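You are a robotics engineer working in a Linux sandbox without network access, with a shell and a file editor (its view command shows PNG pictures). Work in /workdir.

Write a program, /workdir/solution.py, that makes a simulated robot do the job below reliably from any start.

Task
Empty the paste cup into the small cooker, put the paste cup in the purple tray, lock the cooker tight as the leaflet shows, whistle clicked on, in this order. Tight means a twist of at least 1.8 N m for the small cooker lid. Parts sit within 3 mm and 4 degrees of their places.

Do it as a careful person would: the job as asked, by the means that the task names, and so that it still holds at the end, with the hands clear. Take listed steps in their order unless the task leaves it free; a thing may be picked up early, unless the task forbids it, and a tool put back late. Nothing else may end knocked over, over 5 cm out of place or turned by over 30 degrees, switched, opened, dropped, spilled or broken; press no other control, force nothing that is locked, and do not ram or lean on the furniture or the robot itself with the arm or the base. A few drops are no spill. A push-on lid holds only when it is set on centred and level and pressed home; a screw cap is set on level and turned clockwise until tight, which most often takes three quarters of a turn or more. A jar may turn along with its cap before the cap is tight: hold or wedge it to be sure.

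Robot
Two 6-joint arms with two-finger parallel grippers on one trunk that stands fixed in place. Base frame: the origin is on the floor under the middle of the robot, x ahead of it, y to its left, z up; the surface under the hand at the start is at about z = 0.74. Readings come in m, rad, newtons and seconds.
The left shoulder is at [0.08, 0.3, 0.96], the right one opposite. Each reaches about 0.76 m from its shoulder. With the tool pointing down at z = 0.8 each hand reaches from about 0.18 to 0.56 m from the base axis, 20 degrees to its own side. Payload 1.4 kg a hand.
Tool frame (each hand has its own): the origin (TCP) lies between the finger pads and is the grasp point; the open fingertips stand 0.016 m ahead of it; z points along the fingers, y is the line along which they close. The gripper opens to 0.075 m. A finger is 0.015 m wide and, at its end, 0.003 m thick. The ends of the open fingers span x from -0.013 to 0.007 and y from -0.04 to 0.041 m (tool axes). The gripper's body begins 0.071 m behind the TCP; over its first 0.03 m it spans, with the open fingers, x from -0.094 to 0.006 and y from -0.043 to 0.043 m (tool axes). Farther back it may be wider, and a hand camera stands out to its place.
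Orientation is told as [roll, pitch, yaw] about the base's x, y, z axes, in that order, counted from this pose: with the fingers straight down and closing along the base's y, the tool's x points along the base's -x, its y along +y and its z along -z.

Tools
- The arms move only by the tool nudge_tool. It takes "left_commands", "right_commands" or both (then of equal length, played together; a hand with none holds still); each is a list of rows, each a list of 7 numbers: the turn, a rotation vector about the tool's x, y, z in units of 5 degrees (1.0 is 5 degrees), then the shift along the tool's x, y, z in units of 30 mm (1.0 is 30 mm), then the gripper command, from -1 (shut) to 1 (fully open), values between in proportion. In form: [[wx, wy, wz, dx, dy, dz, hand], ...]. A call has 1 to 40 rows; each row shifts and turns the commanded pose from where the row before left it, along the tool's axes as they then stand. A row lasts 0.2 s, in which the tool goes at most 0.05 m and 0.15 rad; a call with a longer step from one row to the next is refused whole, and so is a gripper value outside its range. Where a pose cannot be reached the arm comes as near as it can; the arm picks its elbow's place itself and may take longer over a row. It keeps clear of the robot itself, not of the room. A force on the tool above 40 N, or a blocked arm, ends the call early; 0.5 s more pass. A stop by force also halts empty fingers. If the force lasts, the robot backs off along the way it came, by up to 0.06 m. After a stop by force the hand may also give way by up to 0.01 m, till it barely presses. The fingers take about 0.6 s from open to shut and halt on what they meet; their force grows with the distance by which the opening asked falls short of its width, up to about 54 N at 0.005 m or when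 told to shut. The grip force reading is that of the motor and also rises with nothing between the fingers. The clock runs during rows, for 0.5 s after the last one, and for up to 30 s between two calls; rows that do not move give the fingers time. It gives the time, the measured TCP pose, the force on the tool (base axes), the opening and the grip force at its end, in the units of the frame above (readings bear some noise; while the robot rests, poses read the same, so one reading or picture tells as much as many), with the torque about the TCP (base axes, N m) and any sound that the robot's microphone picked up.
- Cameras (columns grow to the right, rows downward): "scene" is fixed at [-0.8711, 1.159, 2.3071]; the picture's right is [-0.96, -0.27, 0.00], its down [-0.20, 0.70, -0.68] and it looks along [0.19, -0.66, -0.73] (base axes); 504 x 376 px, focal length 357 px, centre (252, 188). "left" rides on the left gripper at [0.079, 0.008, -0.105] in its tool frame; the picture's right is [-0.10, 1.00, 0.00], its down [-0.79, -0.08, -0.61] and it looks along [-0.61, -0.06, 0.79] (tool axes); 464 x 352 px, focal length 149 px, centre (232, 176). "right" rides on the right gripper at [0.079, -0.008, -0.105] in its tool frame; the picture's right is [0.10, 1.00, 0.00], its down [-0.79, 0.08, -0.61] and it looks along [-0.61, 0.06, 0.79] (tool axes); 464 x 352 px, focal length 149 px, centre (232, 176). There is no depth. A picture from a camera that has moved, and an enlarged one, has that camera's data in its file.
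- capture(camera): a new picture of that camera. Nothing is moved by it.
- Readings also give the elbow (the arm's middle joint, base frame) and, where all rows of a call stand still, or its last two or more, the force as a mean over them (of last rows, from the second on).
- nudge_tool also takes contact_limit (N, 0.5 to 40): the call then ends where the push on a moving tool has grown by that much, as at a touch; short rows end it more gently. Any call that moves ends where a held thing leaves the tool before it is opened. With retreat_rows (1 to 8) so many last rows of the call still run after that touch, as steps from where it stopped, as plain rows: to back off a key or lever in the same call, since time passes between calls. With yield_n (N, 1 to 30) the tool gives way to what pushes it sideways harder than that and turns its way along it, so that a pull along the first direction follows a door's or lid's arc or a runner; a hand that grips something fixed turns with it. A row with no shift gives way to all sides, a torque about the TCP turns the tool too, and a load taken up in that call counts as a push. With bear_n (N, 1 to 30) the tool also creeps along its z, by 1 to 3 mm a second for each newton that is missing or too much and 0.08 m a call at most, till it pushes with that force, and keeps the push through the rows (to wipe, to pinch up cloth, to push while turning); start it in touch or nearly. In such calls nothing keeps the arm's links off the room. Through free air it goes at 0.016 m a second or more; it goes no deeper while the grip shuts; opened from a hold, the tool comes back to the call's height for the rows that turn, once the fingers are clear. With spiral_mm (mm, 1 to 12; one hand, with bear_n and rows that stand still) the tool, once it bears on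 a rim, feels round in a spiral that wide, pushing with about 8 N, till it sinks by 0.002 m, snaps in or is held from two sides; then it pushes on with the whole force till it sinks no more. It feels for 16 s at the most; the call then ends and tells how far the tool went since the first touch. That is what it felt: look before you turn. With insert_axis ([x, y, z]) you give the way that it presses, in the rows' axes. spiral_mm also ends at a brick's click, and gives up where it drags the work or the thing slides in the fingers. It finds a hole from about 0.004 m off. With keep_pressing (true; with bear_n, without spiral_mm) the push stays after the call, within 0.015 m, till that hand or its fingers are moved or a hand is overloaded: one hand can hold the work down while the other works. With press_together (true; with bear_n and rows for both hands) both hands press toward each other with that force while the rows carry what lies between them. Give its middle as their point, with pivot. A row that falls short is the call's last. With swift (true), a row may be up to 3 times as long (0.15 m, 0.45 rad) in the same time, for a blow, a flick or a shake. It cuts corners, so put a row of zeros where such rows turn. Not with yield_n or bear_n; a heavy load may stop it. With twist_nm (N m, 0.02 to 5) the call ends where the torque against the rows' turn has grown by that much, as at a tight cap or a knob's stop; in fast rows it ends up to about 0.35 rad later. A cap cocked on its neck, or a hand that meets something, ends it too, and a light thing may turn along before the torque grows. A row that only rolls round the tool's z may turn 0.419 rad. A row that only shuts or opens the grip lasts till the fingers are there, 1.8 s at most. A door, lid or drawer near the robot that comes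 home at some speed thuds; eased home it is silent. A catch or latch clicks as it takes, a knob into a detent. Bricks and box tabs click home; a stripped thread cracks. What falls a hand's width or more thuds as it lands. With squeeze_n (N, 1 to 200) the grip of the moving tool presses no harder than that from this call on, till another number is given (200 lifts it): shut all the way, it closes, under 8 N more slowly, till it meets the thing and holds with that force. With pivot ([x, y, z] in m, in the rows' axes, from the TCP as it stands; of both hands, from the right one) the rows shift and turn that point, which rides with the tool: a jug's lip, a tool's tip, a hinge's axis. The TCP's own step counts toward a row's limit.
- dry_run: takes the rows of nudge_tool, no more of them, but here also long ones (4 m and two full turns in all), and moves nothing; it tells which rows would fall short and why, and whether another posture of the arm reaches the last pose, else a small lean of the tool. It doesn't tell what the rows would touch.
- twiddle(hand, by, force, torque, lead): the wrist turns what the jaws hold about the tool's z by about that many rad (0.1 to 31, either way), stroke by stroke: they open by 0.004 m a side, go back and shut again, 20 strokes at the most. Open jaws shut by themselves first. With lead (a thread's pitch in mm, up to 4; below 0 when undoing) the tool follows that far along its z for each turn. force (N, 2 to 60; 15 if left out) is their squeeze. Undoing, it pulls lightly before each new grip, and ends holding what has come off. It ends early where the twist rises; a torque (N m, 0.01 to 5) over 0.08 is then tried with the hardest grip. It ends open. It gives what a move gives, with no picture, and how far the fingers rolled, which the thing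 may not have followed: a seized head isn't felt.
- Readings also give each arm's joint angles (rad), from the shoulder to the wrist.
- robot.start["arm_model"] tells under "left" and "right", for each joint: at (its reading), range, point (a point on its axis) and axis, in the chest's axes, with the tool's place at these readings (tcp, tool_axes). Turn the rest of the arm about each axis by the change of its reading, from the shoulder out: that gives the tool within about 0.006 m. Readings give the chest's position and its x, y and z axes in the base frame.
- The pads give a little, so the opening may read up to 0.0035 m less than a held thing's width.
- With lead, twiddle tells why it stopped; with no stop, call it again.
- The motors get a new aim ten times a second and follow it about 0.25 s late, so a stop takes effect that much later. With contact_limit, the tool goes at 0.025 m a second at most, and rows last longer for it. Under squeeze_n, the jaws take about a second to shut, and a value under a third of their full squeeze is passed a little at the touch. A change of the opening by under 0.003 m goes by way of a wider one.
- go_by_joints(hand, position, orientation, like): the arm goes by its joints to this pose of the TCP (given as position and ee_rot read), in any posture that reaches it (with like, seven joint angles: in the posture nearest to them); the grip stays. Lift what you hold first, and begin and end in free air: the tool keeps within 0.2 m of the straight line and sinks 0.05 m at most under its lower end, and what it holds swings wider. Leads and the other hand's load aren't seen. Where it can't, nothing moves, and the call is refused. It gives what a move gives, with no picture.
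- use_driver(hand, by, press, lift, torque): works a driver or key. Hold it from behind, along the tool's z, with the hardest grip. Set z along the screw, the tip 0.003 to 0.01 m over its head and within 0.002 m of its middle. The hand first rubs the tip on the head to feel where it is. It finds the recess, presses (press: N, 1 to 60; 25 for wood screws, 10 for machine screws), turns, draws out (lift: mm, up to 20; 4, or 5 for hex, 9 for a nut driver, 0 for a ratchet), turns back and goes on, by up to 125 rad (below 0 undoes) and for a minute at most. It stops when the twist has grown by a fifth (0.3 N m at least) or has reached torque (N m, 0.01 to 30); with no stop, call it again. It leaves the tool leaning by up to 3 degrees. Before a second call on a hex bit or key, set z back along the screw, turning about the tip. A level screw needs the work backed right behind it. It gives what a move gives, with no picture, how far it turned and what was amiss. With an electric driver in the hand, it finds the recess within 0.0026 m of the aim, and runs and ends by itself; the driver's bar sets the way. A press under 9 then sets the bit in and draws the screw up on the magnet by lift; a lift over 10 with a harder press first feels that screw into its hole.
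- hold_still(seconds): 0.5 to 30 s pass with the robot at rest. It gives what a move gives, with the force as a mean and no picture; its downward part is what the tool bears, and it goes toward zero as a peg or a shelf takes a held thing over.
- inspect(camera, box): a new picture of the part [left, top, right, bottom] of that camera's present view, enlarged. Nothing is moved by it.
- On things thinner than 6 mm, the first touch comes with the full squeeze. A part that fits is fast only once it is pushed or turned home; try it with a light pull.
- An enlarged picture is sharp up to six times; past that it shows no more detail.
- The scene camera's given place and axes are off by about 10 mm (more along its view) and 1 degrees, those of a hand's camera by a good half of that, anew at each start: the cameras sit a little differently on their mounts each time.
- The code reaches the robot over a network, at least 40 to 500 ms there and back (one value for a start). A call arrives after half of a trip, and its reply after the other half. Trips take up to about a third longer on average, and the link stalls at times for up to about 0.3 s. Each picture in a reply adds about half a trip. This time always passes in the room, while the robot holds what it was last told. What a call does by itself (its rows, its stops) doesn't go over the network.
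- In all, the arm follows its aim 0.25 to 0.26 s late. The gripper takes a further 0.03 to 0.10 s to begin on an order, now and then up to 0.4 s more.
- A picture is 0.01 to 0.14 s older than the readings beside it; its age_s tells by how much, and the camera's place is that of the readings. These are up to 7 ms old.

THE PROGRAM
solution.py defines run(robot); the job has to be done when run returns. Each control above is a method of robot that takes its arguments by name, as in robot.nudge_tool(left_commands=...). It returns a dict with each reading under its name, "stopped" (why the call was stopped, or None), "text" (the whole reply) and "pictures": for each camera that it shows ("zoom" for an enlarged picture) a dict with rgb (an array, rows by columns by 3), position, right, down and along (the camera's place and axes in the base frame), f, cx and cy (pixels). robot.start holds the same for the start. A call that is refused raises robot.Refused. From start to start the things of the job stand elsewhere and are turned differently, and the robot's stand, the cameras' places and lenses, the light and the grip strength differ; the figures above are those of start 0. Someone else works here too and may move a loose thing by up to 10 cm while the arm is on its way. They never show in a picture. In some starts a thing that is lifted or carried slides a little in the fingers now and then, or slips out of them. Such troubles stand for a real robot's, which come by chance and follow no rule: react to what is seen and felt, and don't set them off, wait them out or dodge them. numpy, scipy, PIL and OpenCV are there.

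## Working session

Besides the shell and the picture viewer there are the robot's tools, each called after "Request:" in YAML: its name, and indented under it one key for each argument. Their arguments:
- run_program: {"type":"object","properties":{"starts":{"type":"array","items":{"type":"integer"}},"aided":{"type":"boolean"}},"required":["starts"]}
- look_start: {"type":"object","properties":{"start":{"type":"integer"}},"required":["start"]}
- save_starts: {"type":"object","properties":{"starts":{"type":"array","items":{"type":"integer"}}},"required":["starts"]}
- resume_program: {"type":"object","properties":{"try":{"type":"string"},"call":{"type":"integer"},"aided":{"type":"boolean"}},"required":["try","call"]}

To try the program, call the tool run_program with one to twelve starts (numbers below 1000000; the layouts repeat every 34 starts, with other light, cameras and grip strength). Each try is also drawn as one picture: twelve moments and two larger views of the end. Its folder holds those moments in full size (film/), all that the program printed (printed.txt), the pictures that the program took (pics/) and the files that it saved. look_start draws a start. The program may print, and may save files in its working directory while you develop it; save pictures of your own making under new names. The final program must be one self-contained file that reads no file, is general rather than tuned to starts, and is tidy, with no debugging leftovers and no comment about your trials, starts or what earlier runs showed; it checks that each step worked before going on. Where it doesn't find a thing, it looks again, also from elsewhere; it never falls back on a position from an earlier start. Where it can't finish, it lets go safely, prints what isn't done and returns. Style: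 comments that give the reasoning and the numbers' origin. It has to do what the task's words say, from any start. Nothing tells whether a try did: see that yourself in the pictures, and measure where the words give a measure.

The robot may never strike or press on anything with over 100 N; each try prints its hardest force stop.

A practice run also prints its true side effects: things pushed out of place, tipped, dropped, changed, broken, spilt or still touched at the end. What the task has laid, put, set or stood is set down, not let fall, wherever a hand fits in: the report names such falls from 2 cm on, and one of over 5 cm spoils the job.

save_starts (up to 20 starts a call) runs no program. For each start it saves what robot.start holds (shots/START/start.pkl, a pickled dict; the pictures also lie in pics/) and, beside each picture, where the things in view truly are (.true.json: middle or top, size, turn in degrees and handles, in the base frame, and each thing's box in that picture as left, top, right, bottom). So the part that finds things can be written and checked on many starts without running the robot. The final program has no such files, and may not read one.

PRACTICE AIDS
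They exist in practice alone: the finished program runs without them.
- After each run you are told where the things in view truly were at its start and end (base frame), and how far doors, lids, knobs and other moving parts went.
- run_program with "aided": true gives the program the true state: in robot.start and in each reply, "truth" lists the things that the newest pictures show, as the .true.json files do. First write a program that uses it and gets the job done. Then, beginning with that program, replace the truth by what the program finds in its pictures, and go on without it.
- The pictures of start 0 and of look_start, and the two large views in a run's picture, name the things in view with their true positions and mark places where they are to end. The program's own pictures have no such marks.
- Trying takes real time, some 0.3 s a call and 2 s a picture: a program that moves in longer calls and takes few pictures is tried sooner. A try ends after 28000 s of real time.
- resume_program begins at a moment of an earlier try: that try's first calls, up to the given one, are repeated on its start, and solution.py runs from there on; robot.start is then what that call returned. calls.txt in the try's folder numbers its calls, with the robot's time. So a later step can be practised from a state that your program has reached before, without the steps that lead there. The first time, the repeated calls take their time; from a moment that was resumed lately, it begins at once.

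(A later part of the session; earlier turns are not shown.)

```bash
cd /workdir; cat src/60_hands.py
```

```text
# ------------------------------------------------------------ looking, handling

# Places of the left hand (x, y, z, tilt) from which its camera looks over the table; the right one's are mirrored.
LOOKOUTS = [(0.33, 0.3, 1.08, 20), (0.35, 0.1, 1.05, 18), (0.44, 0.42, 1.0, 12), (0.42, 0.2, 1.02, 12),
            (0.5, 0.15, 0.99, 32), (0.5, 0.45, 0.99, 32), (0.28, 0.45, 1.04, 5), (0.28, 0.1, 1.04, 5)]
HOVER = 0.012  # a thing is lined up this far above its first touch; the hand's height scatters by up to 6 mm
BEYOND = 0.004  # and it is lowered this much too far, so that it surely touches


def lookout(arm, x, y, z, tilt):
    return arm.solve(hand(x, y * arm.side, z, 0, tilt * DEG))


def gauge(tool, ahead, aside, up):
    """Turns a miss into multiples of what is allowed (mm): level along the hand, along its jaws, and upward."""
    jaws = tool[:3, 1]
    return np.array([np.cross(jaws, [0, 0, 1]) / ahead, jaws / aside, [0, 0, 1 / up]]) * 1000


class Hands:
    """Looks, grasps and set-downs, each checked before the next begins."""

    def __init__(self, robot):
        self.motors = Motors(robot)
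        self.world = World(self.motors)
        self.plan = Planner(self.world)
        self.arms = self.motors.arms

    def travel(self, arm, *postures):
        """Go to the first of some postures to which the way is direct, or failing that, to which there is any."""
        for detours, q in [(False, q) for q in postures] + [(True, q) for q in postures[:2]]:
            if abs(q - arm.q).max() < 1.5 * DEG:
                return
            path = self.plan.route(arm, q, detours)
            if path is not None:
                return self.motors.follow({arm: path}, 0.65 if self.world.held(arm) else 1.0)
        raise Trouble("no free way was found")

    def straight(self, arm, tool, pace=0.3):
        self.motors.follow({arm: self.plan.line(arm, tool)}, pace)

    def rise(self, arm, height, pace=0.3):
        """Lift the hand straight up, as far toward a height as the arm can."""
        tools = shift(z=np.linspace(height, 0, 9)) @ arm.tool()
        self.straight(arm, tools[np.argmax(arm.slack(arm.solve(tools)) > min(DEG, arm.slack(arm.q) - 1e-6))], pace)

    def park(self, arm):
        self.travel(arm, self.plan.aside(arm))

    def make_way(self, arm, *postures):
        """Park the other arm if it is near this one's way through some postures."""
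        other = self.plan.other(arm)
        way = np.vstack([np.linspace(a, b, 6)[1:] for a, b in zip((arm.q, *postures), postures)])
        if gap_between(self.plan.bulk(arm, way), self.plan.bulk(other, other.q)).min() < 0.06:
            self.park(other)

    def settle(self, arm, point, goal, allowed):
        """Bring a point of the tool to a place; `allowed` is a gauge for the miss.

        Friction leaves each joint about 0.25 degrees off. The wrist has the shortest lever, so it does
        the fine work, and the shoulder moves only for what the wrist cannot do.
        """
        for _ in range(4):
            miss = allowed @ (goal - place(arm.tool(), point[None])[0])
            if abs(miss).max() < 1:
                return
            slopes = allowed @ arm.jacobian(arm.q, point)
            for joints in ([3, 4], [1, 3, 4]):
                change = np.zeros(6)
                change[joints] = np.linalg.lstsq(slopes[:, joints], miss, rcond=None)[0]
                if abs(miss - slopes @ change).max() < 0.8:
                    break
            self.motors.adjust(arm, np.clip(change, -2 * DEG, 2 * DEG) * (abs(change) > 0.1 * DEG))

    def see(self, arm, *things):
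        """Measure things in one enlarged picture; gives those that were found."""
        picture = self.world.shoot(arm, self.world.frame(arm, things))
        return [thing for thing in things if self.world.find(picture, thing)]

    def scan(self, arm):
        """Measure all the loose things that a camera shows; gives those that were found."""
        world, picture = self.world, self.world.shoot(arm)
        if world.leaflet.pose is None:
            world.detect(picture, world.leaflet)
        return [thing for thing in sorted(world.things, key=lambda thing: thing.parent is not None)
                if thing.edges and not thing.hidden and not thing.holder() and world.find(picture, thing)]

    def search(self, things):
        """Look over the table from one place after another until all the things have been seen."""
        wanted = {thing for thing in things if not (thing.holder() or thing.hidden or thing.parent is self.world.lid)}
        for spot, arm in itertools.product(LOOKOUTS, self.arms[::-1]):
            if wanted and not self.world.held(arm):
                try:
                    self.make_way(arm, lookout(arm, *spot))
                    self.travel(arm, lookout(arm, *spot))
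                except Trouble:
                    continue
                wanted -= set(self.scan(arm))
        if wanted:
            raise Trouble("not found: " + ", ".join(sorted(thing.name for thing in wanted)))

    def look_at(self, thing):
        """Look down on a thing with the nearest empty hand, and give that arm."""
        free = [arm for arm in self.arms if not self.world.held(arm)]
        arm = min(free, key=lambda arm: length(arm.base - origin(thing.world())))
        views = self.plan.viewpoints(arm, place(thing.world(), thing.skin), 0.2 + 0.6 * thing.size, 15 * DEG)
        self.make_way(arm, arm.q, *views[:1])
        self.travel(arm, *views)
        if thing not in self.scan(arm):
            raise Trouble("the %s is not where it was" % thing.name)
        return arm

    def gripped(self, arm, thing):
        """The jaws show a thing's width to within the give of the pads, a sixth of it or 2.5 mm."""
        width = self.plan.holds[thing].width
        return abs(arm.width - width) < max(0.0025, width / 6)

    def check_grip(self, arm, thing):
        if not self.gripped(arm, thing):
            raise Trouble("the %s is not in the hand" % thing.name)

    def unmoved(self, thing, before):
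        step = difference(before, thing.world())
        return length(step[3:]) < 0.02 and abs(step[2]) < 10 * DEG * thing.turns + np.pi * (not thing.turns)

    def grasp_pose(self, thing, tool):
        """A grasp in the base frame, raised if the fingertips would dig into the table or clamp the pot's rim."""
        pose = thing.world() @ tool
        floor = origin(self.world.pot.world())[2] + POT_TOP + 0.001 if thing.parent is self.world.pot else self.world.floor(pose)
        tips = place(pose, np.array([[0.0056, 0, 0.016], [-0.0044, 0, 0.016]]))
        return shift(z=max(0, floor - tips[:, 2].min())) @ pose

    def pick(self, arm, thing, tool):
        """Grasp a thing with the tool at a pose in its frame, and lift it. Does nothing if it has been moved."""
        world, hold, before = self.world, self.plan.holds[thing], thing.world()
        high = arm.solve(shift(z=np.array([0.11, 0.09, 0.075, RISE[-1]])) @ before @ tool)
        high = high[np.argmax(np.r_[arm.slack(high[:-1]) > SLACK, True])]
        self.make_way(arm, high, arm.solve(before @ tool))
        arm.opening = hold.opening
        self.travel(arm, high)
        # From high up the thing shows whole; the second look, close by, leaves little way to err on.
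        for height in (thing.skin[:, 2].max() - tool[2, 3] + 0.03, 0):
            if thing not in (self.scan(arm) if height else self.see(arm, thing)):
                raise Trouble("the %s is not where it was" % thing.name)
            if not self.unmoved(thing, before):
                return self.rise(arm, 0.04 * (not height))
            self.straight(arm, shift(z=height) @ self.grasp_pose(thing, tool))
        pose = self.grasp_pose(thing, tool)
        self.settle(arm, np.zeros(3), origin(pose), gauge(pose, *hold.allowed))
        self.motors.jaws(arm, 0.0)
        self.check_grip(arm, thing)
        # Shutting centres the thing between the pads; otherwise it stays as it stood.
        grip = invert(arm.tool()) @ thing.world()
        grip = shift(y=-(grip @ tool)[1, 3]) @ grip
        world.put(thing, arm.tool() @ grip, slip(1.8, 1, firm=0.6), arm)
        self.bear(thing)
        world.loosen((arm, "joints"), 0.2 * abs(arm.sag(arm.q)))  # the links bend a little too, which no motor reads
        self.rise(arm, RISE[-1], 0.25)
        self.check_grip(arm, thing)

    def watch(self, arm, points, postures):
        """Go to the first of some postures, and post the other hand to see some points meanwhile. Gives that arm."""
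        self.make_way(arm, *postures)
        self.travel(arm, postures[0])
        other = self.plan.other(arm)
        views = self.plan.viewpoints(other, points, 0.27, 42 * DEG, np.vstack(self.plan.bulk(arm, postures)))
        if views:
            self.travel(other, *views)
        return other

    def aim(self, arm, thing, goal):
        """The best of a goal's poses for a thing as it is now held, relative to the goal's support."""
        yaws = turn(2, self.plan.holds[thing].yaws)
        score, tools = self.plan.access(arm, thing, goal, (yaws @ invert(thing.pose))[None])
        if not np.isfinite(score).any():
            return None
        best = score[:, 0].argmax()
        return goal.poses[best] @ tools[best, 0] @ thing.pose

    def carry(self, thing, make_goal):
        """Carry a held thing high over its goal and make sure that this is still there. Gives goal, seat and watcher."""
        arm = thing.holder()
        if thing is not self.world.lid:
            self.see(arm, thing)
        for _ in range(3):
            goal = make_goal()
            seat = self.aim(arm, thing, goal)
            if seat is None:
                raise Trouble("the %s cannot be brought to its place as it is held" % thing.name)
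            before = goal.frame() @ seat
            points = place(before, thing.skin)
            if goal.support:
                points = np.vstack([points, place(goal.frame(), goal.support.skin)])
            postures = arm.solve(shift(z=np.array([RISE[-1] - 0.01, 0])) @ before @ invert(thing.pose))
            watcher = self.watch(arm, points, postures)
            if goal.support not in [None, *self.scan(watcher)] and goal.support not in self.scan(arm):
                raise Trouble("the %s is not where it was" % goal.support.name)
            after = goal.frame() @ seat
            free = goal.entry is not None or self.plan.room_at(thing, after[None]) > 0.005
            if free and length(origin(after - before)) < 0.02:
                return goal, seat, watcher
        raise Trouble("the place for the %s keeps changing" % thing.name)

    def lower(self, thing, goal, seat, watcher):
        """Line a held thing up over its seat by sight, and lower it until it touches."""
        arm, exact, before = thing.holder(), goal.entry is not None, goal.frame() @ seat
        eyes = [watcher] if thing is self.world.lid else [watcher, arm]  # a hand sees its lid at too flat an angle
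        for looks in range(5 if exact else 1):
            self.check_grip(arm, thing)
            if looks:
                seen = {each for eye in eyes for each in self.see(eye, goal.support, thing)}
                if len(seen) < 2 or length(origin(goal.frame() @ seat - before)) > 0.02:
                    raise Trouble("the %s could not be lined up" % thing.name)
            else:
                self.see(eyes[-1], thing)
            # The thing hovers on the arc along which the shoulder will lower it.
            point = origin(thing.pose)
            q = arm.solve(shift(z=goal.entry or 0.0) @ goal.frame() @ seat @ invert(thing.pose))
            arc = arm.jacobian(q, point)[:, 1]
            hover = arm.tool(q + SHOULDER * HOVER / arc[2])
            # It may miss that arc by 0.8 mm, a step of the sticky wrist, and be 7 mm off along it.
            allowed = np.array([[1, 0, -arc[0] / arc[2]], [0, 1, -arc[1] / arc[2]], [0, 0, 0.12]]) / 0.0008
            miss = abs(allowed @ origin(hover @ thing.pose - thing.world())).max()
            askew = length(difference(arm.tool(), hover)[:3]) > 2 * DEG
            if looks and miss < 1.15 + 0.15 * looks and not askew:
                break
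            if miss > 6 or askew or not looks:
                self.straight(arm, hover, 0.25)
            if exact:
                self.settle(arm, point, origin(hover @ thing.pose), allowed)
        self.motors.sink(arm, point, origin(thing.world() - goal.frame() @ seat)[2] + BEYOND)

    def bear(self, thing):
        """Take up a held thing's weight with the next move."""
        thing.holder().force, thing.holder().point = thing.weight * UP, place(thing.pose, thing.centre)[0]

    def press(self, thing, force):
        """Hand a held thing's weight over to its seat and press it down with some force more."""
        self.motors.exert(thing.holder(), -force * UP, origin(thing.pose))

    def release(self, thing, support=None, opening=None):
        """Let go of a thing that stands, and draw the hand away upward."""
        world, arm, pose = self.world, thing.holder(), thing.world()
        if support is None:
            world.put(thing, upright(*origin(pose)[:2], world.floor(pose), heading(pose)), spread(0.3, 3, 4, 0.5))
        elif thing is world.lid:
            world.couple(pose, heading(invert(support.world()) @ pose))
        else:
            world.put(thing, pose, spread(2, 2, 2, 2), support)
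        arm.force = np.zeros(3)
        self.motors.jaws(arm, opening or self.plan.holds[thing].opening)
        self.rise(arm, 0.08, 0.4)

    def set_down(self, thing, make_goal):
        """Set a held thing down on the table or in the tray."""
        self.lower(thing, *self.carry(thing, make_goal))
        self.press(thing, 0.3)
        self.release(thing)

    def free_hands(self, keep=None):
        for thing in self.world.things:
            if thing.holder() and thing is not keep:
                self.set_down(thing, lambda: self.plan.free_places(thing))

    def fetch(self, thing, make_goal):
        """Get a thing into a hand that can bring it to a goal, setting it down for a new grasp if need be."""
        self.free_hands(keep=thing)
        for _ in range(5):
            if thing.holder():
                if self.aim(thing.holder(), thing, make_goal()) is not None:
                    return
                stopover = self.plan.stopover(thing, make_goal())
                self.set_down(thing, lambda: stopover)
                self.look_at(thing)
            score, arm, tool = self.plan.transfer(thing, make_goal())
            if not np.isfinite(score):
                score, arm, tool = self.plan.transfer(thing, self.plan.stopover(thing, make_goal()))
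            if not np.isfinite(score):
                raise Trouble("no grasp leads on with the %s" % thing.name)
            self.pick(arm, thing, tool)
        raise Trouble("the %s could not be fetched" % thing.name)

    def recover(self, needed):
        """After a trouble: note what is still held, draw both hands back, and look for the things needed next."""
        for arm in self.arms:
            thing = self.world.held(arm)
            if thing and self.gripped(arm, thing):
                self.bear(thing)
            else:
                if thing:  # there is no telling where it fell
                    thing.pose = thing.parent = thing = None
                arm.force = np.zeros(3)
                if arm.opening == 0 and arm.width > 0.002:
                    self.motors.jaws(arm, min(arm.width + 0.02, OPEN))
            if self.plan.clearance(arm, arm.q, arm.width, thing, thing and thing.pose) < TRANSIT:
                self.rise(arm, 0.06)
        for arm in sorted(self.arms, key=lambda arm: self.world.held(arm) is not None):
            self.park(arm)
        self.search(needed)
```

```bash
cd /workdir; cat src/70_job.py; cat dev/h_trace.py dev/rec.py
```

```text
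# ----------------------------------------------------------------------- job

class Job(Hands):
    """The steps in the order of the task and of the leaflet. Each may be called again after a trouble."""

    def survey(self):
        world = self.world
        things = [thing for thing in world.things if thing.edges]
        if world.tray.pose is None:
            for arm in self.arms:
                any(world.calibrate(arm) for _ in range(2))
            self.motors.follow({arm: np.linspace(arm.q, lookout(arm, *LOOKOUTS[0]), 20) for arm in self.arms})
        self.search(things)
        feet = np.vstack([place(thing.world(), thing.skin[(thing.skin[:, 2] == 0) & (
            (length(thing.skin) < 0.1) | (thing is world.tray))]) for thing in things])[:, :2]
        world.area = feet.min(0) + 0.02, feet.max(0) - 0.02

    def aim_cup(self):
        """Hold the cup over the pot, tipped by 30 degrees, well short of running. Gives the poses for the whole pour."""
        cup, pot = self.world.cup, self.world.pot
        arm = cup.holder()
        self.see(arm, cup)
        score, poses = self.plan.pour(arm, cup.pose)
        if not np.isfinite(score):
            self.free_hands()
            raise Trouble("the cup cannot be tipped over the pot as it is held")
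        before, path = pot.world(), arm.solve(pot.world() @ poses @ invert(cup.pose))
        watcher = self.watch(arm, place(before, pot.skin), path[[0, 3, 7, -1]])
        self.motors.follow({arm: path[:4]}, 0.5)
        self.see(arm, cup)
        if not self.gripped(arm, cup) or pot not in self.scan(watcher) or not self.unmoved(pot, before):
            self.motors.follow({arm: path[3::-1]}, 0.5)
            self.check_grip(arm, cup)
            raise Trouble("the pot is not where it was")
        return poses

    def empty_cup(self):
        cup, pot = self.world.cup, self.world.pot
        for _ in range(3):
            if not cup.holder():
                score, arm, tool = self.plan.transfer(cup, self.plan.tray_places(), pour=True)
                if not np.isfinite(score):
                    raise Trouble("no grasp of the cup allows pouring")
                self.pick(arm, cup, tool)
        if not cup.holder():
            raise Trouble("the cup keeps moving")
        arm, poses = cup.holder(), self.aim_cup()
        path = arm.solve(pot.world() @ poses @ invert(cup.pose))
        self.motors.follow({arm: path[4:]}, 0.28)
        # The paste is thick: it gets time, and a light shake for what clings.
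        self.motors.send({arm: [arm.command]}, rest=20)
        self.motors.follow({arm: path[[-2, -1, -2, -1]]}, 0.8)
        self.motors.send({arm: [arm.command]}, rest=15)
        cup.weight = 0.6
        self.bear(cup)
        cup.spots = [(STEEL, points, weight) for _, points, weight in cup.spots]
        self.motors.follow({arm: path[::-1]}, 0.6)

    def stow_cup(self):
        world, cup = self.world, self.world.cup
        self.fetch(cup, self.plan.tray_places)
        self.set_down(cup, self.plan.tray_places)
        arm = self.look_at(cup)
        if world.floor(cup.world()) == TABLE:
            raise Trouble("the cup is not in the tray")
        # From above, paste colours the whole inside of the cup; a drop on the lip hardly counts.
        inside = [(YELLOW, np.vstack([ring(radius, 0.072, 12) for radius in (0.007, 0.014, 0.02)]), 1)]
        if world.shoot(arm, world.frame(arm, [cup])).spot_score(invert(arm.camera()) @ cup.world(), inside) > 0.15:
            raise Trouble("there is still paste in the cup", redo=self.empty_cup)

    def seated(self, thing, support, height, play):
        """Whether a thing sits level, within its play of a support's axis, and at most 4 mm too high."""
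        pose = invert(support.world()) @ thing.world()
        return length(origin(pose)[:2]) < play and abs(pose[2, 3] - height) < 0.004 and lean(pose) < 3 * DEG

    def seat_gasket(self):
        gasket, pot = self.world.gasket, self.world.pot
        # The outer finger comes to rest on the rim or just inside it, with the gasket in its recess or at the top of it.
        goal = Goal(pot, shift(z=POT_TOP)[None], entry=0.0)
        self.fetch(gasket, lambda: goal)
        arm, (_, seat, watcher) = gasket.holder(), self.carry(gasket, lambda: goal)
        self.lower(gasket, goal, seat, watcher)
        if not self.seated(gasket, pot, POT_TOP - 0.0005, 0.0025):
            raise Trouble("the gasket has strayed on the way down")
        self.release(gasket, pot, opening=0.013)  # any wider, and that finger would shove the pot
        pot.spots[0] = (GLOSS, *pot.spots[0][1:])  # the rim now looks black as well as grey
        seen = self.see(watcher, gasket, pot) + self.see(arm, gasket, pot)
        if gasket not in seen or not self.seated(gasket, pot, GASKET_SEAT, 0.003):
            raise Trouble("the gasket does not lie in its seat")

    def set_lid(self):
        gasket, lid, pot = self.world.gasket, self.world.lid, self.world.pot
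        if pot.parent is lid:
            return
        goal = Goal(pot, upright(0, 0, LID_SEAT, LOCK_TURN)[None], entry=0.008)
        self.fetch(lid, lambda: goal)
        gasket.hidden = pot.hidden = False
        arm, (_, seat, watcher) = lid.holder(), self.carry(lid, lambda: goal)
        if not self.seated(gasket, pot, GASKET_SEAT, 0.004):
            raise Trouble("the gasket has left its seat", redo=self.seat_gasket)
        gasket.hidden = True
        self.lower(lid, goal, seat, watcher)
        self.press(lid, 1.0)
        # A lid that has missed rests on the rim, 9 mm higher.
        if lid not in self.see(watcher, lid, pot) or not self.seated(lid, pot, LID_SEAT, 0.005):
            raise Trouble("the lid has not dropped into its seat")
        # The first 10 degrees take little twist and bring the lugs under the rim; then it must not be lifted again.
        arc = pot.world() @ turn(2, np.linspace(0, -10, 11) * DEG) @ invert(pot.world())
        try:
            self.motors.follow({arm: arm.solve(arc @ arm.tool())}, 0.15, touch=True)
        finally:
            self.release(lid, pot)
        self.see(watcher, lid, pot)

    def lock_angle(self):
        return -heading(self.world.pot.pose)

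    def squeeze(self, roles, poses):
        """Push the lid's handle on in short steps until it stands. Gives the handles' angles and the twist felt."""
        pot, radius = self.world.pot.world(), roles[0][2]
        angles, push, twist, stops = np.array([0, self.lock_angle()]), 0.4, 0.0, 0
        while push < 1.6 * TWIST and stops < 3:
            # Both hands push along one line, so that the cooker does not slide.
            across, goal = (pot @ turn(2, angles.mean()))[:3, 1], angles[1] - LOCK_STEP
            for arm, way, *_ in roles:
                arm.force, arm.point = way * push / radius * across, PUSH_POINT
            try:
                self.motors.follow({arm: self.plan.line(arm, tool) for arm, tool in poses(0, goal).items()}, 0.15, True)
            except Trouble:  # the robot may take a stiff spot for a blocked arm
                stops += 1
            x, y, z = np.transpose([place(invert(pot) @ arm.tool(), PUSH_POINT[None])[0] for arm, *_ in roles])
            before, now = angles, np.arctan2(y + [0.014, -0.014], x)
            if now[1] - now[0] < -8 * DEG or abs(z - [PUSH_HEIGHT[1], PUSH_HEIGHT[-1]]).max() > 0.013:
                break  # a hand has slipped off, or there is no stop
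            # Friction makes the hand that holds read low, so the smaller reading is a lower bound.
            felt = min(abs(arm.wrench[2] + np.cross(origin(arm.tool() - pot), arm.wrench[3:])[2]) for arm in self.arms)
            angles, twist = now, max(twist, felt)
            headway = np.diff(before - now)[0] / LOCK_STEP
            if felt > TWIST and headway < 0.4:
                break
            push += 0.05 + 0.35 * np.clip(1 - headway, 0, 1)
        for arm in self.arms:
            arm.force = np.zeros(3)
        return angles, twist

    def tighten(self):
        """One hand's shut fingers stop the pot's handle while the other's push the lid's handle onto it."""
        world, plan, lid, pot = self.world, self.plan, self.world.lid, self.world.pot
        roles = plan.pushers(pot.world())
        if roles is None:
            raise Trouble("the handles are out of reach")

        def poses(pot_angle, lid_angle):
            return {arm: plan.push_poses(pot.world(), way, pot_angle if way > 0 else lid_angle, *pose)
                    for arm, way, *pose in roles}

        for arm, *_ in roles:
            q = arm.solve(shift(z=0.05) @ poses(-8 * DEG, self.lock_angle() + 8 * DEG)[arm])
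            if arm is roles[0][0]:
                self.make_way(arm, q)
            arm.opening = 0.0
            self.travel(arm, q)
        beside = poses(-5 * DEG, self.lock_angle() + 5 * DEG)
        self.motors.follow({arm: plan.line(arm, tool) for arm, tool in beside.items()}, 0.3)
        for arm, tool in beside.items():
            if length(origin(arm.tool() - tool)) > 0.015:
                raise Trouble("something is in the way beside the handles")
            self.settle(arm, PUSH_POINT, place(tool, PUSH_POINT[None])[0], gauge(tool, 6, 4, 2))
        touching = poses(0, self.lock_angle())
        self.motors.follow({arm: plan.line(arm, tool) for arm, tool in touching.items()}, 0.15, touch=True)
        angles, twist = self.squeeze(roles, poses)
        apart = poses(angles[0] - 6 * DEG, angles[1] + 6 * DEG)
        world.couple(pot.world() @ turn(2, angles[1]), max(angles[1] - angles[0], 0))
        self.motors.send({arm: np.linspace(arm.command, arm.aim(arm.solve(tool)), 8) for arm, tool in apart.items()})
        for arm in self.arms:
            self.rise(arm, 0.07, 0.4)
        self.look_at(lid)
        if self.lock_angle() < 6 * DEG and twist < 1.0:
            world.put(pot, pot.world(), spread(0.2, 3, 3, 0.3))
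            pot.hidden = True
            raise Trouble("the lid turns freely", redo=self.set_lid)
        if self.lock_angle() > 6 * DEG or twist < TWIST:
            raise Trouble("the lid is not tight")

    def press_whistle(self):
        """Press the whistle onto the pin, at one spot after another until it is heard to snap."""
        whistle, lid = self.world.whistle, self.world.lid
        # At first it is only lowered half way onto the pin, so that it presses little if it misses.
        goal = Goal(lid, shift(z=PIN_TOP - 0.005)[None], entry=0.005)
        self.fetch(whistle, lambda: goal)
        _, seat, watcher = self.carry(whistle, lambda: goal)
        self.motors.heard = ""
        # It finds the pin from 2.8 mm off. The hand's camera tells distances worst, so these are tried first.
        aside = (seat @ invert(whistle.pose))[:3, 1]
        for offset in ((0, 0), (4, 0), (-4, 0), (2, 3), (-2, -3), (2, -3), (-2, 3), (8, 0), (-8, 0)):
            way = np.dot(offset, [np.cross(aside, UP), aside]) / 1000
            self.lower(whistle, goal, shift(*way[:2]) @ seat, watcher)
            for force in (1, 3, 5, 8):
                self.press(whistle, force)
                if "snap" in self.motors.heard:
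                    self.press(whistle, 0)
                    return self.release(whistle, lid)
            self.bear(whistle)
            self.rise(whistle.holder(), 0.012)
        raise Trouble("the whistle has not clicked on")

    def click_whistle(self):
        whistle, lid = self.world.whistle, self.world.lid
        if whistle.parent is not lid:
            self.press_whistle()
        self.world.put(whistle, lid.world() @ shift(z=WHISTLE_SEAT), spread(1, 0, 1, 2), lid)
        self.look_at(whistle)

    def withdraw(self):
        self.free_hands()
        for arm in self.arms:
            self.park(arm)

    def work(self, steps):
        """Carry out steps of (method, things needed, words) in order. Gives the words for those not done."""
        methods, index, fresh = [step[0] for step in steps], 0, True
        troubles = dict.fromkeys(methods, 0)
        while index < len(steps) and max(troubles.values()) < 6:
            method, needed, _ = steps[index]
            try:
                if not fresh:
                    self.recover(needed)
                method()
                index, fresh = index + 1, True
            except Trouble as trouble:
                print("Trouble: %s." % trouble)
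                troubles[method] += 1
                index, fresh = methods.index(trouble.redo or method), False
        return [words for _, _, words in steps[index:]]


def run(robot):
    job = Job(robot)
    tray, pot, lid, cup, gasket, whistle, _ = job.world.things
    undone = job.work([
        (job.survey, [], "find the things"),
        (job.empty_cup, [cup, pot], "empty the paste cup into the cooker"),
        (job.stow_cup, [cup, tray], "put the cup in the tray"),
        (job.seat_gasket, [gasket, pot], "lay the gasket in the rim"),
        (job.set_lid, [lid, pot], "set the lid on"),
        (job.tighten, [lid], "turn the lid tight"),
        (job.click_whistle, [whistle, lid], "click the whistle on")])
    undone += job.work([(job.withdraw, [], "clear the hands")])
    print("Not done: %s." % "; ".join(undone) if undone else "All steps are done.")
# ---- dev: trace
import traceback, json as _json
NAMES={'tray':'purple tray','lid':'small cooker lid','pot':'small cooker','cup':'paste cup','gasket':'gasket','whistle':'red-topped whistle','leaflet':'leaflet'}
def true_pose(truth,name):
    o=truth.get(NAMES.get(name))
    if o is None or name=='leaflet': return None
    a=o['yaw']*DEG; off={'pot':0.054,'lid':0.0625}.get(name,0); x,y=o['centre'][0]-off*np.cos(a),o['centre'][1]-off*np.sin(a)
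    return upright(x,y,o['foot_top_z'][0],a if name in('pot','lid','tray') else 0)
def fm(v,k=1e3,n=1): return '('+','.join(('%.'+str(n)+'f')%(x*k) for x in np.ravel(v))+')'
def nm(a): return a.name if hasattr(a,'name') else ('goal:'+nm(a.support) if isinstance(a,Goal) else ('%.3g'%a if isinstance(a,float) else (a if isinstance(a,str) else '')))
R=None; J=None; DEPTH=[0]; PICS=True
def stamp(): return '%3d %5.1f '%(R.n,R.last['time_s'])+' '*DEPTH[0]
def traced(cls,name,after=None,pre=True):
    f=getattr(cls,name)
    def g(self,*a,**k):
        if pre: say(stamp()+name,*[nm(x) for x in a])
        DEPTH[0]+=1
        try: r=f(self,*a,**k)
        except Trouble as t:
            if not getattr(t,'said',0): t.said=1; say(stamp()+'TROUBLE',t)
            raise
        finally: DEPTH[0]-=1
        if after:
            o=after(self,r,*a,**k)
            if o: say(stamp()+o)
        return r
    setattr(cls,name,g)
def dots(im,px,col,s,r=1.0):
    for u,v in px:
        if abs(u)<3000 and abs(v)<3000: cv2.circle(im,(int(round((u*s-.5)*16)),int(round((v*s-.5)*16))),int(r*16),col,-1,cv2.LINE_AA,4)
def a_find(W,ok,pic,t):
    if not PICS: return ('+' if ok else 'MISS')+' %s %s'%(pic.arm.name[0],t.name)+('' if t.pose is None else ' s%.2f'%W.visible(pic,t,t.world())[1]) if not ok and t.pose is not None and W.visible(pic,t,t.world())[1]>.1 else None
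    e=R.log[-1]
    if 'im' not in e.keys():
        im=cv2.resize(e['cam']['rgb'],None,fx=2,fy=2,interpolation=cv2.INTER_CUBIC); m=cv2.resize(pic.free,None,fx=2,fy=2,interpolation=cv2.INTER_NEAREST)
        im[cv2.morphologyEx(m,cv2.MORPH_GRADIENT,np.ones((2,2)))>0]=(0,255,255); 
        for x in R.log: x.pop('im',None)
        e['im']=im
    share=0
    if t.pose is not None:
        rows,share=W.visible(pic,t,t.world())
        if len(rows): dots(e['im'],pic.project(invert(pic.arm.camera())@t.world(),rows[:,:3])[0],(0,255,0) if ok else (255,0,0),2)
    cv2.imwrite('v%03d.jpg'%e['n'],e['im'][...,::-1],[1,88])
    if not ok and share<.3 and e['box'] is None: return
    T=true_pose(R.truth,t.name) if NAMES[t.name] in R.fresh else None; o=''
    if t.pose is not None:
        P=t.world(); o=' at'+fm(origin(P),1,4)+('y%.1f'%(heading(P)/DEG) if t.turns else '')+' l%.1f'%(lean(P)/DEG)
        if T is not None: o+=' err'+fm(origin(P)-origin(T))+('y%.1f'%(((heading(P)-heading(T))/DEG+90)%180-90) if t.turns else '')
    n=getattr(W,'note',None); W.note=None
    return '%s %s %s s%.1f%s %s'%('+' if ok else 'MISS',pic.arm.name[0],t.name,share,o,'' if n is None else ' '.join('%.2f/%.2f'%x for x in n[0])+' !%d'%n[1])
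def a_settle(H,r,arm,point,goal,allowed): return 'settled '+fm(allowed@(place(arm.tool(),point[None])[0]-goal),1)
def a_straight(H,r,arm,tool,*a,**k): return 'straight %s to%s miss%s rot%s'%(arm.name[0],fm(origin(tool),1,3),fm(origin(arm.tool())-origin(tool)),fm(difference(tool,arm.tool())[:3],1/DEG))
def a_travel(H,r,arm,*qs): return 'travel %s %s t%d miss%s'%(arm.name[0],fm(origin(arm.tool()),1,3),np.arccos(-arm.tool()[2,2])/DEG,fm(min((arm.q-q for q in qs),key=length),1/DEG))
def rel(arm):
    W=J.world; t=W.held(arm)
    if t is None: return ''
    b=W.lid if t is W.whistle else W.pot; P=t.world(); d=origin(P)-origin(b.world())
    return ' %s rel%s l%.1f'%(t.name,fm(d),lean(P)/DEG)+(' y%.1f'%(heading(invert(b.world())@P)/DEG) if t.turns else '') if length(d[:2])<.03 else ' z%.4f'%P[2,3]
traced(World,'find',a_find,False); traced(Hands,'settle',a_settle,False); traced(Hands,'straight',a_straight,False); traced(Hands,'travel',a_travel,False)
traced(Motors,'adjust',lambda M,r,arm,c:'adjust'+fm(c,1/DEG,2)+rel(arm),False)
traced(Motors,'jaws',lambda M,r,arm,o:'jaws %s %.0f -> %.1f'%(arm.name[0],o*1e3,arm.width*1e3)+rel(arm),False)
traced(Motors,'exert',lambda M,r,arm,l,p:'lean %.1f%s F%s %s'%(l[2],rel(arm),fm(arm.wrench[3:],1),M.heard),False)
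traced(Motors,'sink',lambda M,r,arm,p,d:'sink %.1f%s F%s lead%s %s'%(d*1e3,rel(arm),fm(arm.wrench[3:],1),fm(arm.lead(),1/DEG),M.heard),False)
def a_follow(M,r,paths,*a,**k):
    if all(length(a.force[:2])>0 for a in M.arms):
        P=J.world.pot.world(); return 'push %.1fN '%length(M.arms[0].force)+' '.join('%s tip%s tw%.2f F%s'%(a.name[0],fm(place(invert(P)@a.tool(),PUSH_POINT[None]),1e3,0),a.wrench[2]+np.cross(origin(a.tool())-origin(P),a.wrench[3:])[2],fm(a.wrench[3:],1,0)) for a in M.arms)
traced(Motors,'follow',a_follow,False)
traced(Job,'squeeze',lambda J,r,*a:'SQUEEZED %s twist %.2f'%(fm(r[0],1/DEG),r[1]),False)
def a_seated(H,r,t,s,h,play):
    P=invert(s.world())@t.world(); return 'SEATED %s %s %s up %.1f tilt %.1f yaw %.1f'%(r,t.name,fm(origin(P)[:2]),(P[2,3]-h)*1e3,lean(P)/DEG,heading(P)/DEG)
traced(Job,'seated',a_seated,False)
for n in 'search look_at pick carry lower release set_down recover'.split(): traced(Hands,n)
for n in 'survey empty_cup stow_cup seat_gasket set_lid tighten click_whistle'.split(): traced(Job,n)
_init=Job.__init__
def _job(self,robot):
    global J; J=self; _init(self,robot)
Job.__init__=_job
#CUT
# state is saved at each step's start; RESUME = (run dir, call) goes on from there
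RESUME=None
ARM=('q','foot','play','reading','offset','mount','command','lag','bias','force','point','opening','width','travel','wrench')
def dump(step):
    W=J.world; pickle.dump(dict(step=step,start=R.start0,arms=[{k:getattr(a,k) for k in ARM} for a in J.arms],cov=W.cov,area=W.area,truth=R.truth,
        things=[(t.pose,getattr(t.parent,'name',None),t.hidden,t.weight,t.spots) for t in W.things]),open('state%03d.pkl'%R.n,'wb'))
_work=Job.work
def work(self,steps):
    global RESUME
    if RESUME:
        S=RESUME; RESUME=None; W=self.world; W.cov,W.area=S['cov'],S['area']; by={x.name:x for x in (*W.things,*self.arms)}
        for a,d in zip(self.arms,S['arms']): a.__dict__.update(d)
        for t,(t.pose,p,t.hidden,t.weight,t.spots) in zip(W.things,S['things']): t.parent=by.get(p)
        steps=steps[[s[0].__name__ for s in steps].index(S['step']):]
    return _work(self,steps)
Job.work=work
LIMIT=3; _recover=Hands.recover
def recover(self,needed):
    global LIMIT; LIMIT-=1
    if LIMIT<0: raise SystemExit('too many troubles')
    return _recover(self,needed)
Hands.recover=recover
def saving(name):
    f=getattr(Job,name)
    def g(self): dump(name); return f(self)
    g.__name__=name; setattr(Job,name,g)
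for n in 'survey empty_cup stow_cup seat_gasket set_lid tighten click_whistle'.split(): saving(n)
_run=run
def run(robot):
    global R,RESUME; R=Rec(robot); t0=_time.time(); R.start0=robot.start
    if RESUME:
        R.n=RESUME[1]; RESUME=pickle.load(open('/workdir/runs/%s/state%03d.pkl'%RESUME,'rb')); R.start=R.start0=RESUME['start']; R.truth=RESUME['truth']; R.last=R.start
    try: _run(R)
    except SystemExit: say('ABORTED')
    except BaseException: say(traceback.format_exc()); raise
    finally:
        for x in R.log: x.pop('im',None)
        R.save(); say('real %.0f s, %d calls, %d pictures'%(_time.time()-t0,R.n,len(R.log)),{k:round(v) for k,v in R.t.items()},'cpu %.0f'%_time.process_time())
# ---- dev harness
import pickle, time as _time
np.set_printoptions(precision=4, suppress=True, linewidth=200)
def say(*a):
    with open('say.txt', 'a') as f: print(*a, file=f)
class Rec:
    def __init__(s, robot):
        s.robot = robot; s.start = robot.start; s.Refused = robot.Refused; s.n = 0; s.t = {}; s.log = []; s.moves = []; s.last = robot.start; s.truth = {o['name']: o for o in robot.start.get('truth', [])}; s.fresh = []
    def __getattr__(s, k):
        def f(**kw):
            s.n += 1; t0 = _time.time(); r = getattr(s.robot, k)(**kw); s.t[k] = s.t.get(k, 0) + _time.time() - t0
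            for l in r['text'].splitlines():
                if r.get('stopped') or any(w in l for w in ('short', 'reach', 'heard', 'clear')): say('    TEXT', l[:200]) if ':' not in l[:30] or any(w in l for w in ('short', 'reach', 'heard', 'clear', 'stop')) else 0
            if 'left_position' in r: s.last = r; s.moves.append((s.n, {a: b for a, b in r.items() if a not in ('pictures', 'text', 'truth')}))
            if r.get('truth'): s.truth.update({o['name']: o for o in r['truth']}); s.fresh = [o['name'] for o in r['truth']]
            if k in ('capture', 'inspect'):
                s.log.append(dict(n=s.n, h=kw['camera'], box=kw.get('box'), cam=list(r['pictures'].values())[0], r={a: b for a, b in s.last.items() if a not in ('pictures', 'text', 'truth')}, truth=dict(s.truth), fresh=s.fresh))
            return r
        return f
    def save(s): pickle.dump(dict(start={k: v for k, v in s.start.items() if k != 'pictures'}, log=s.log, moves=s.moves), open('log.pkl', 'wb'))
```

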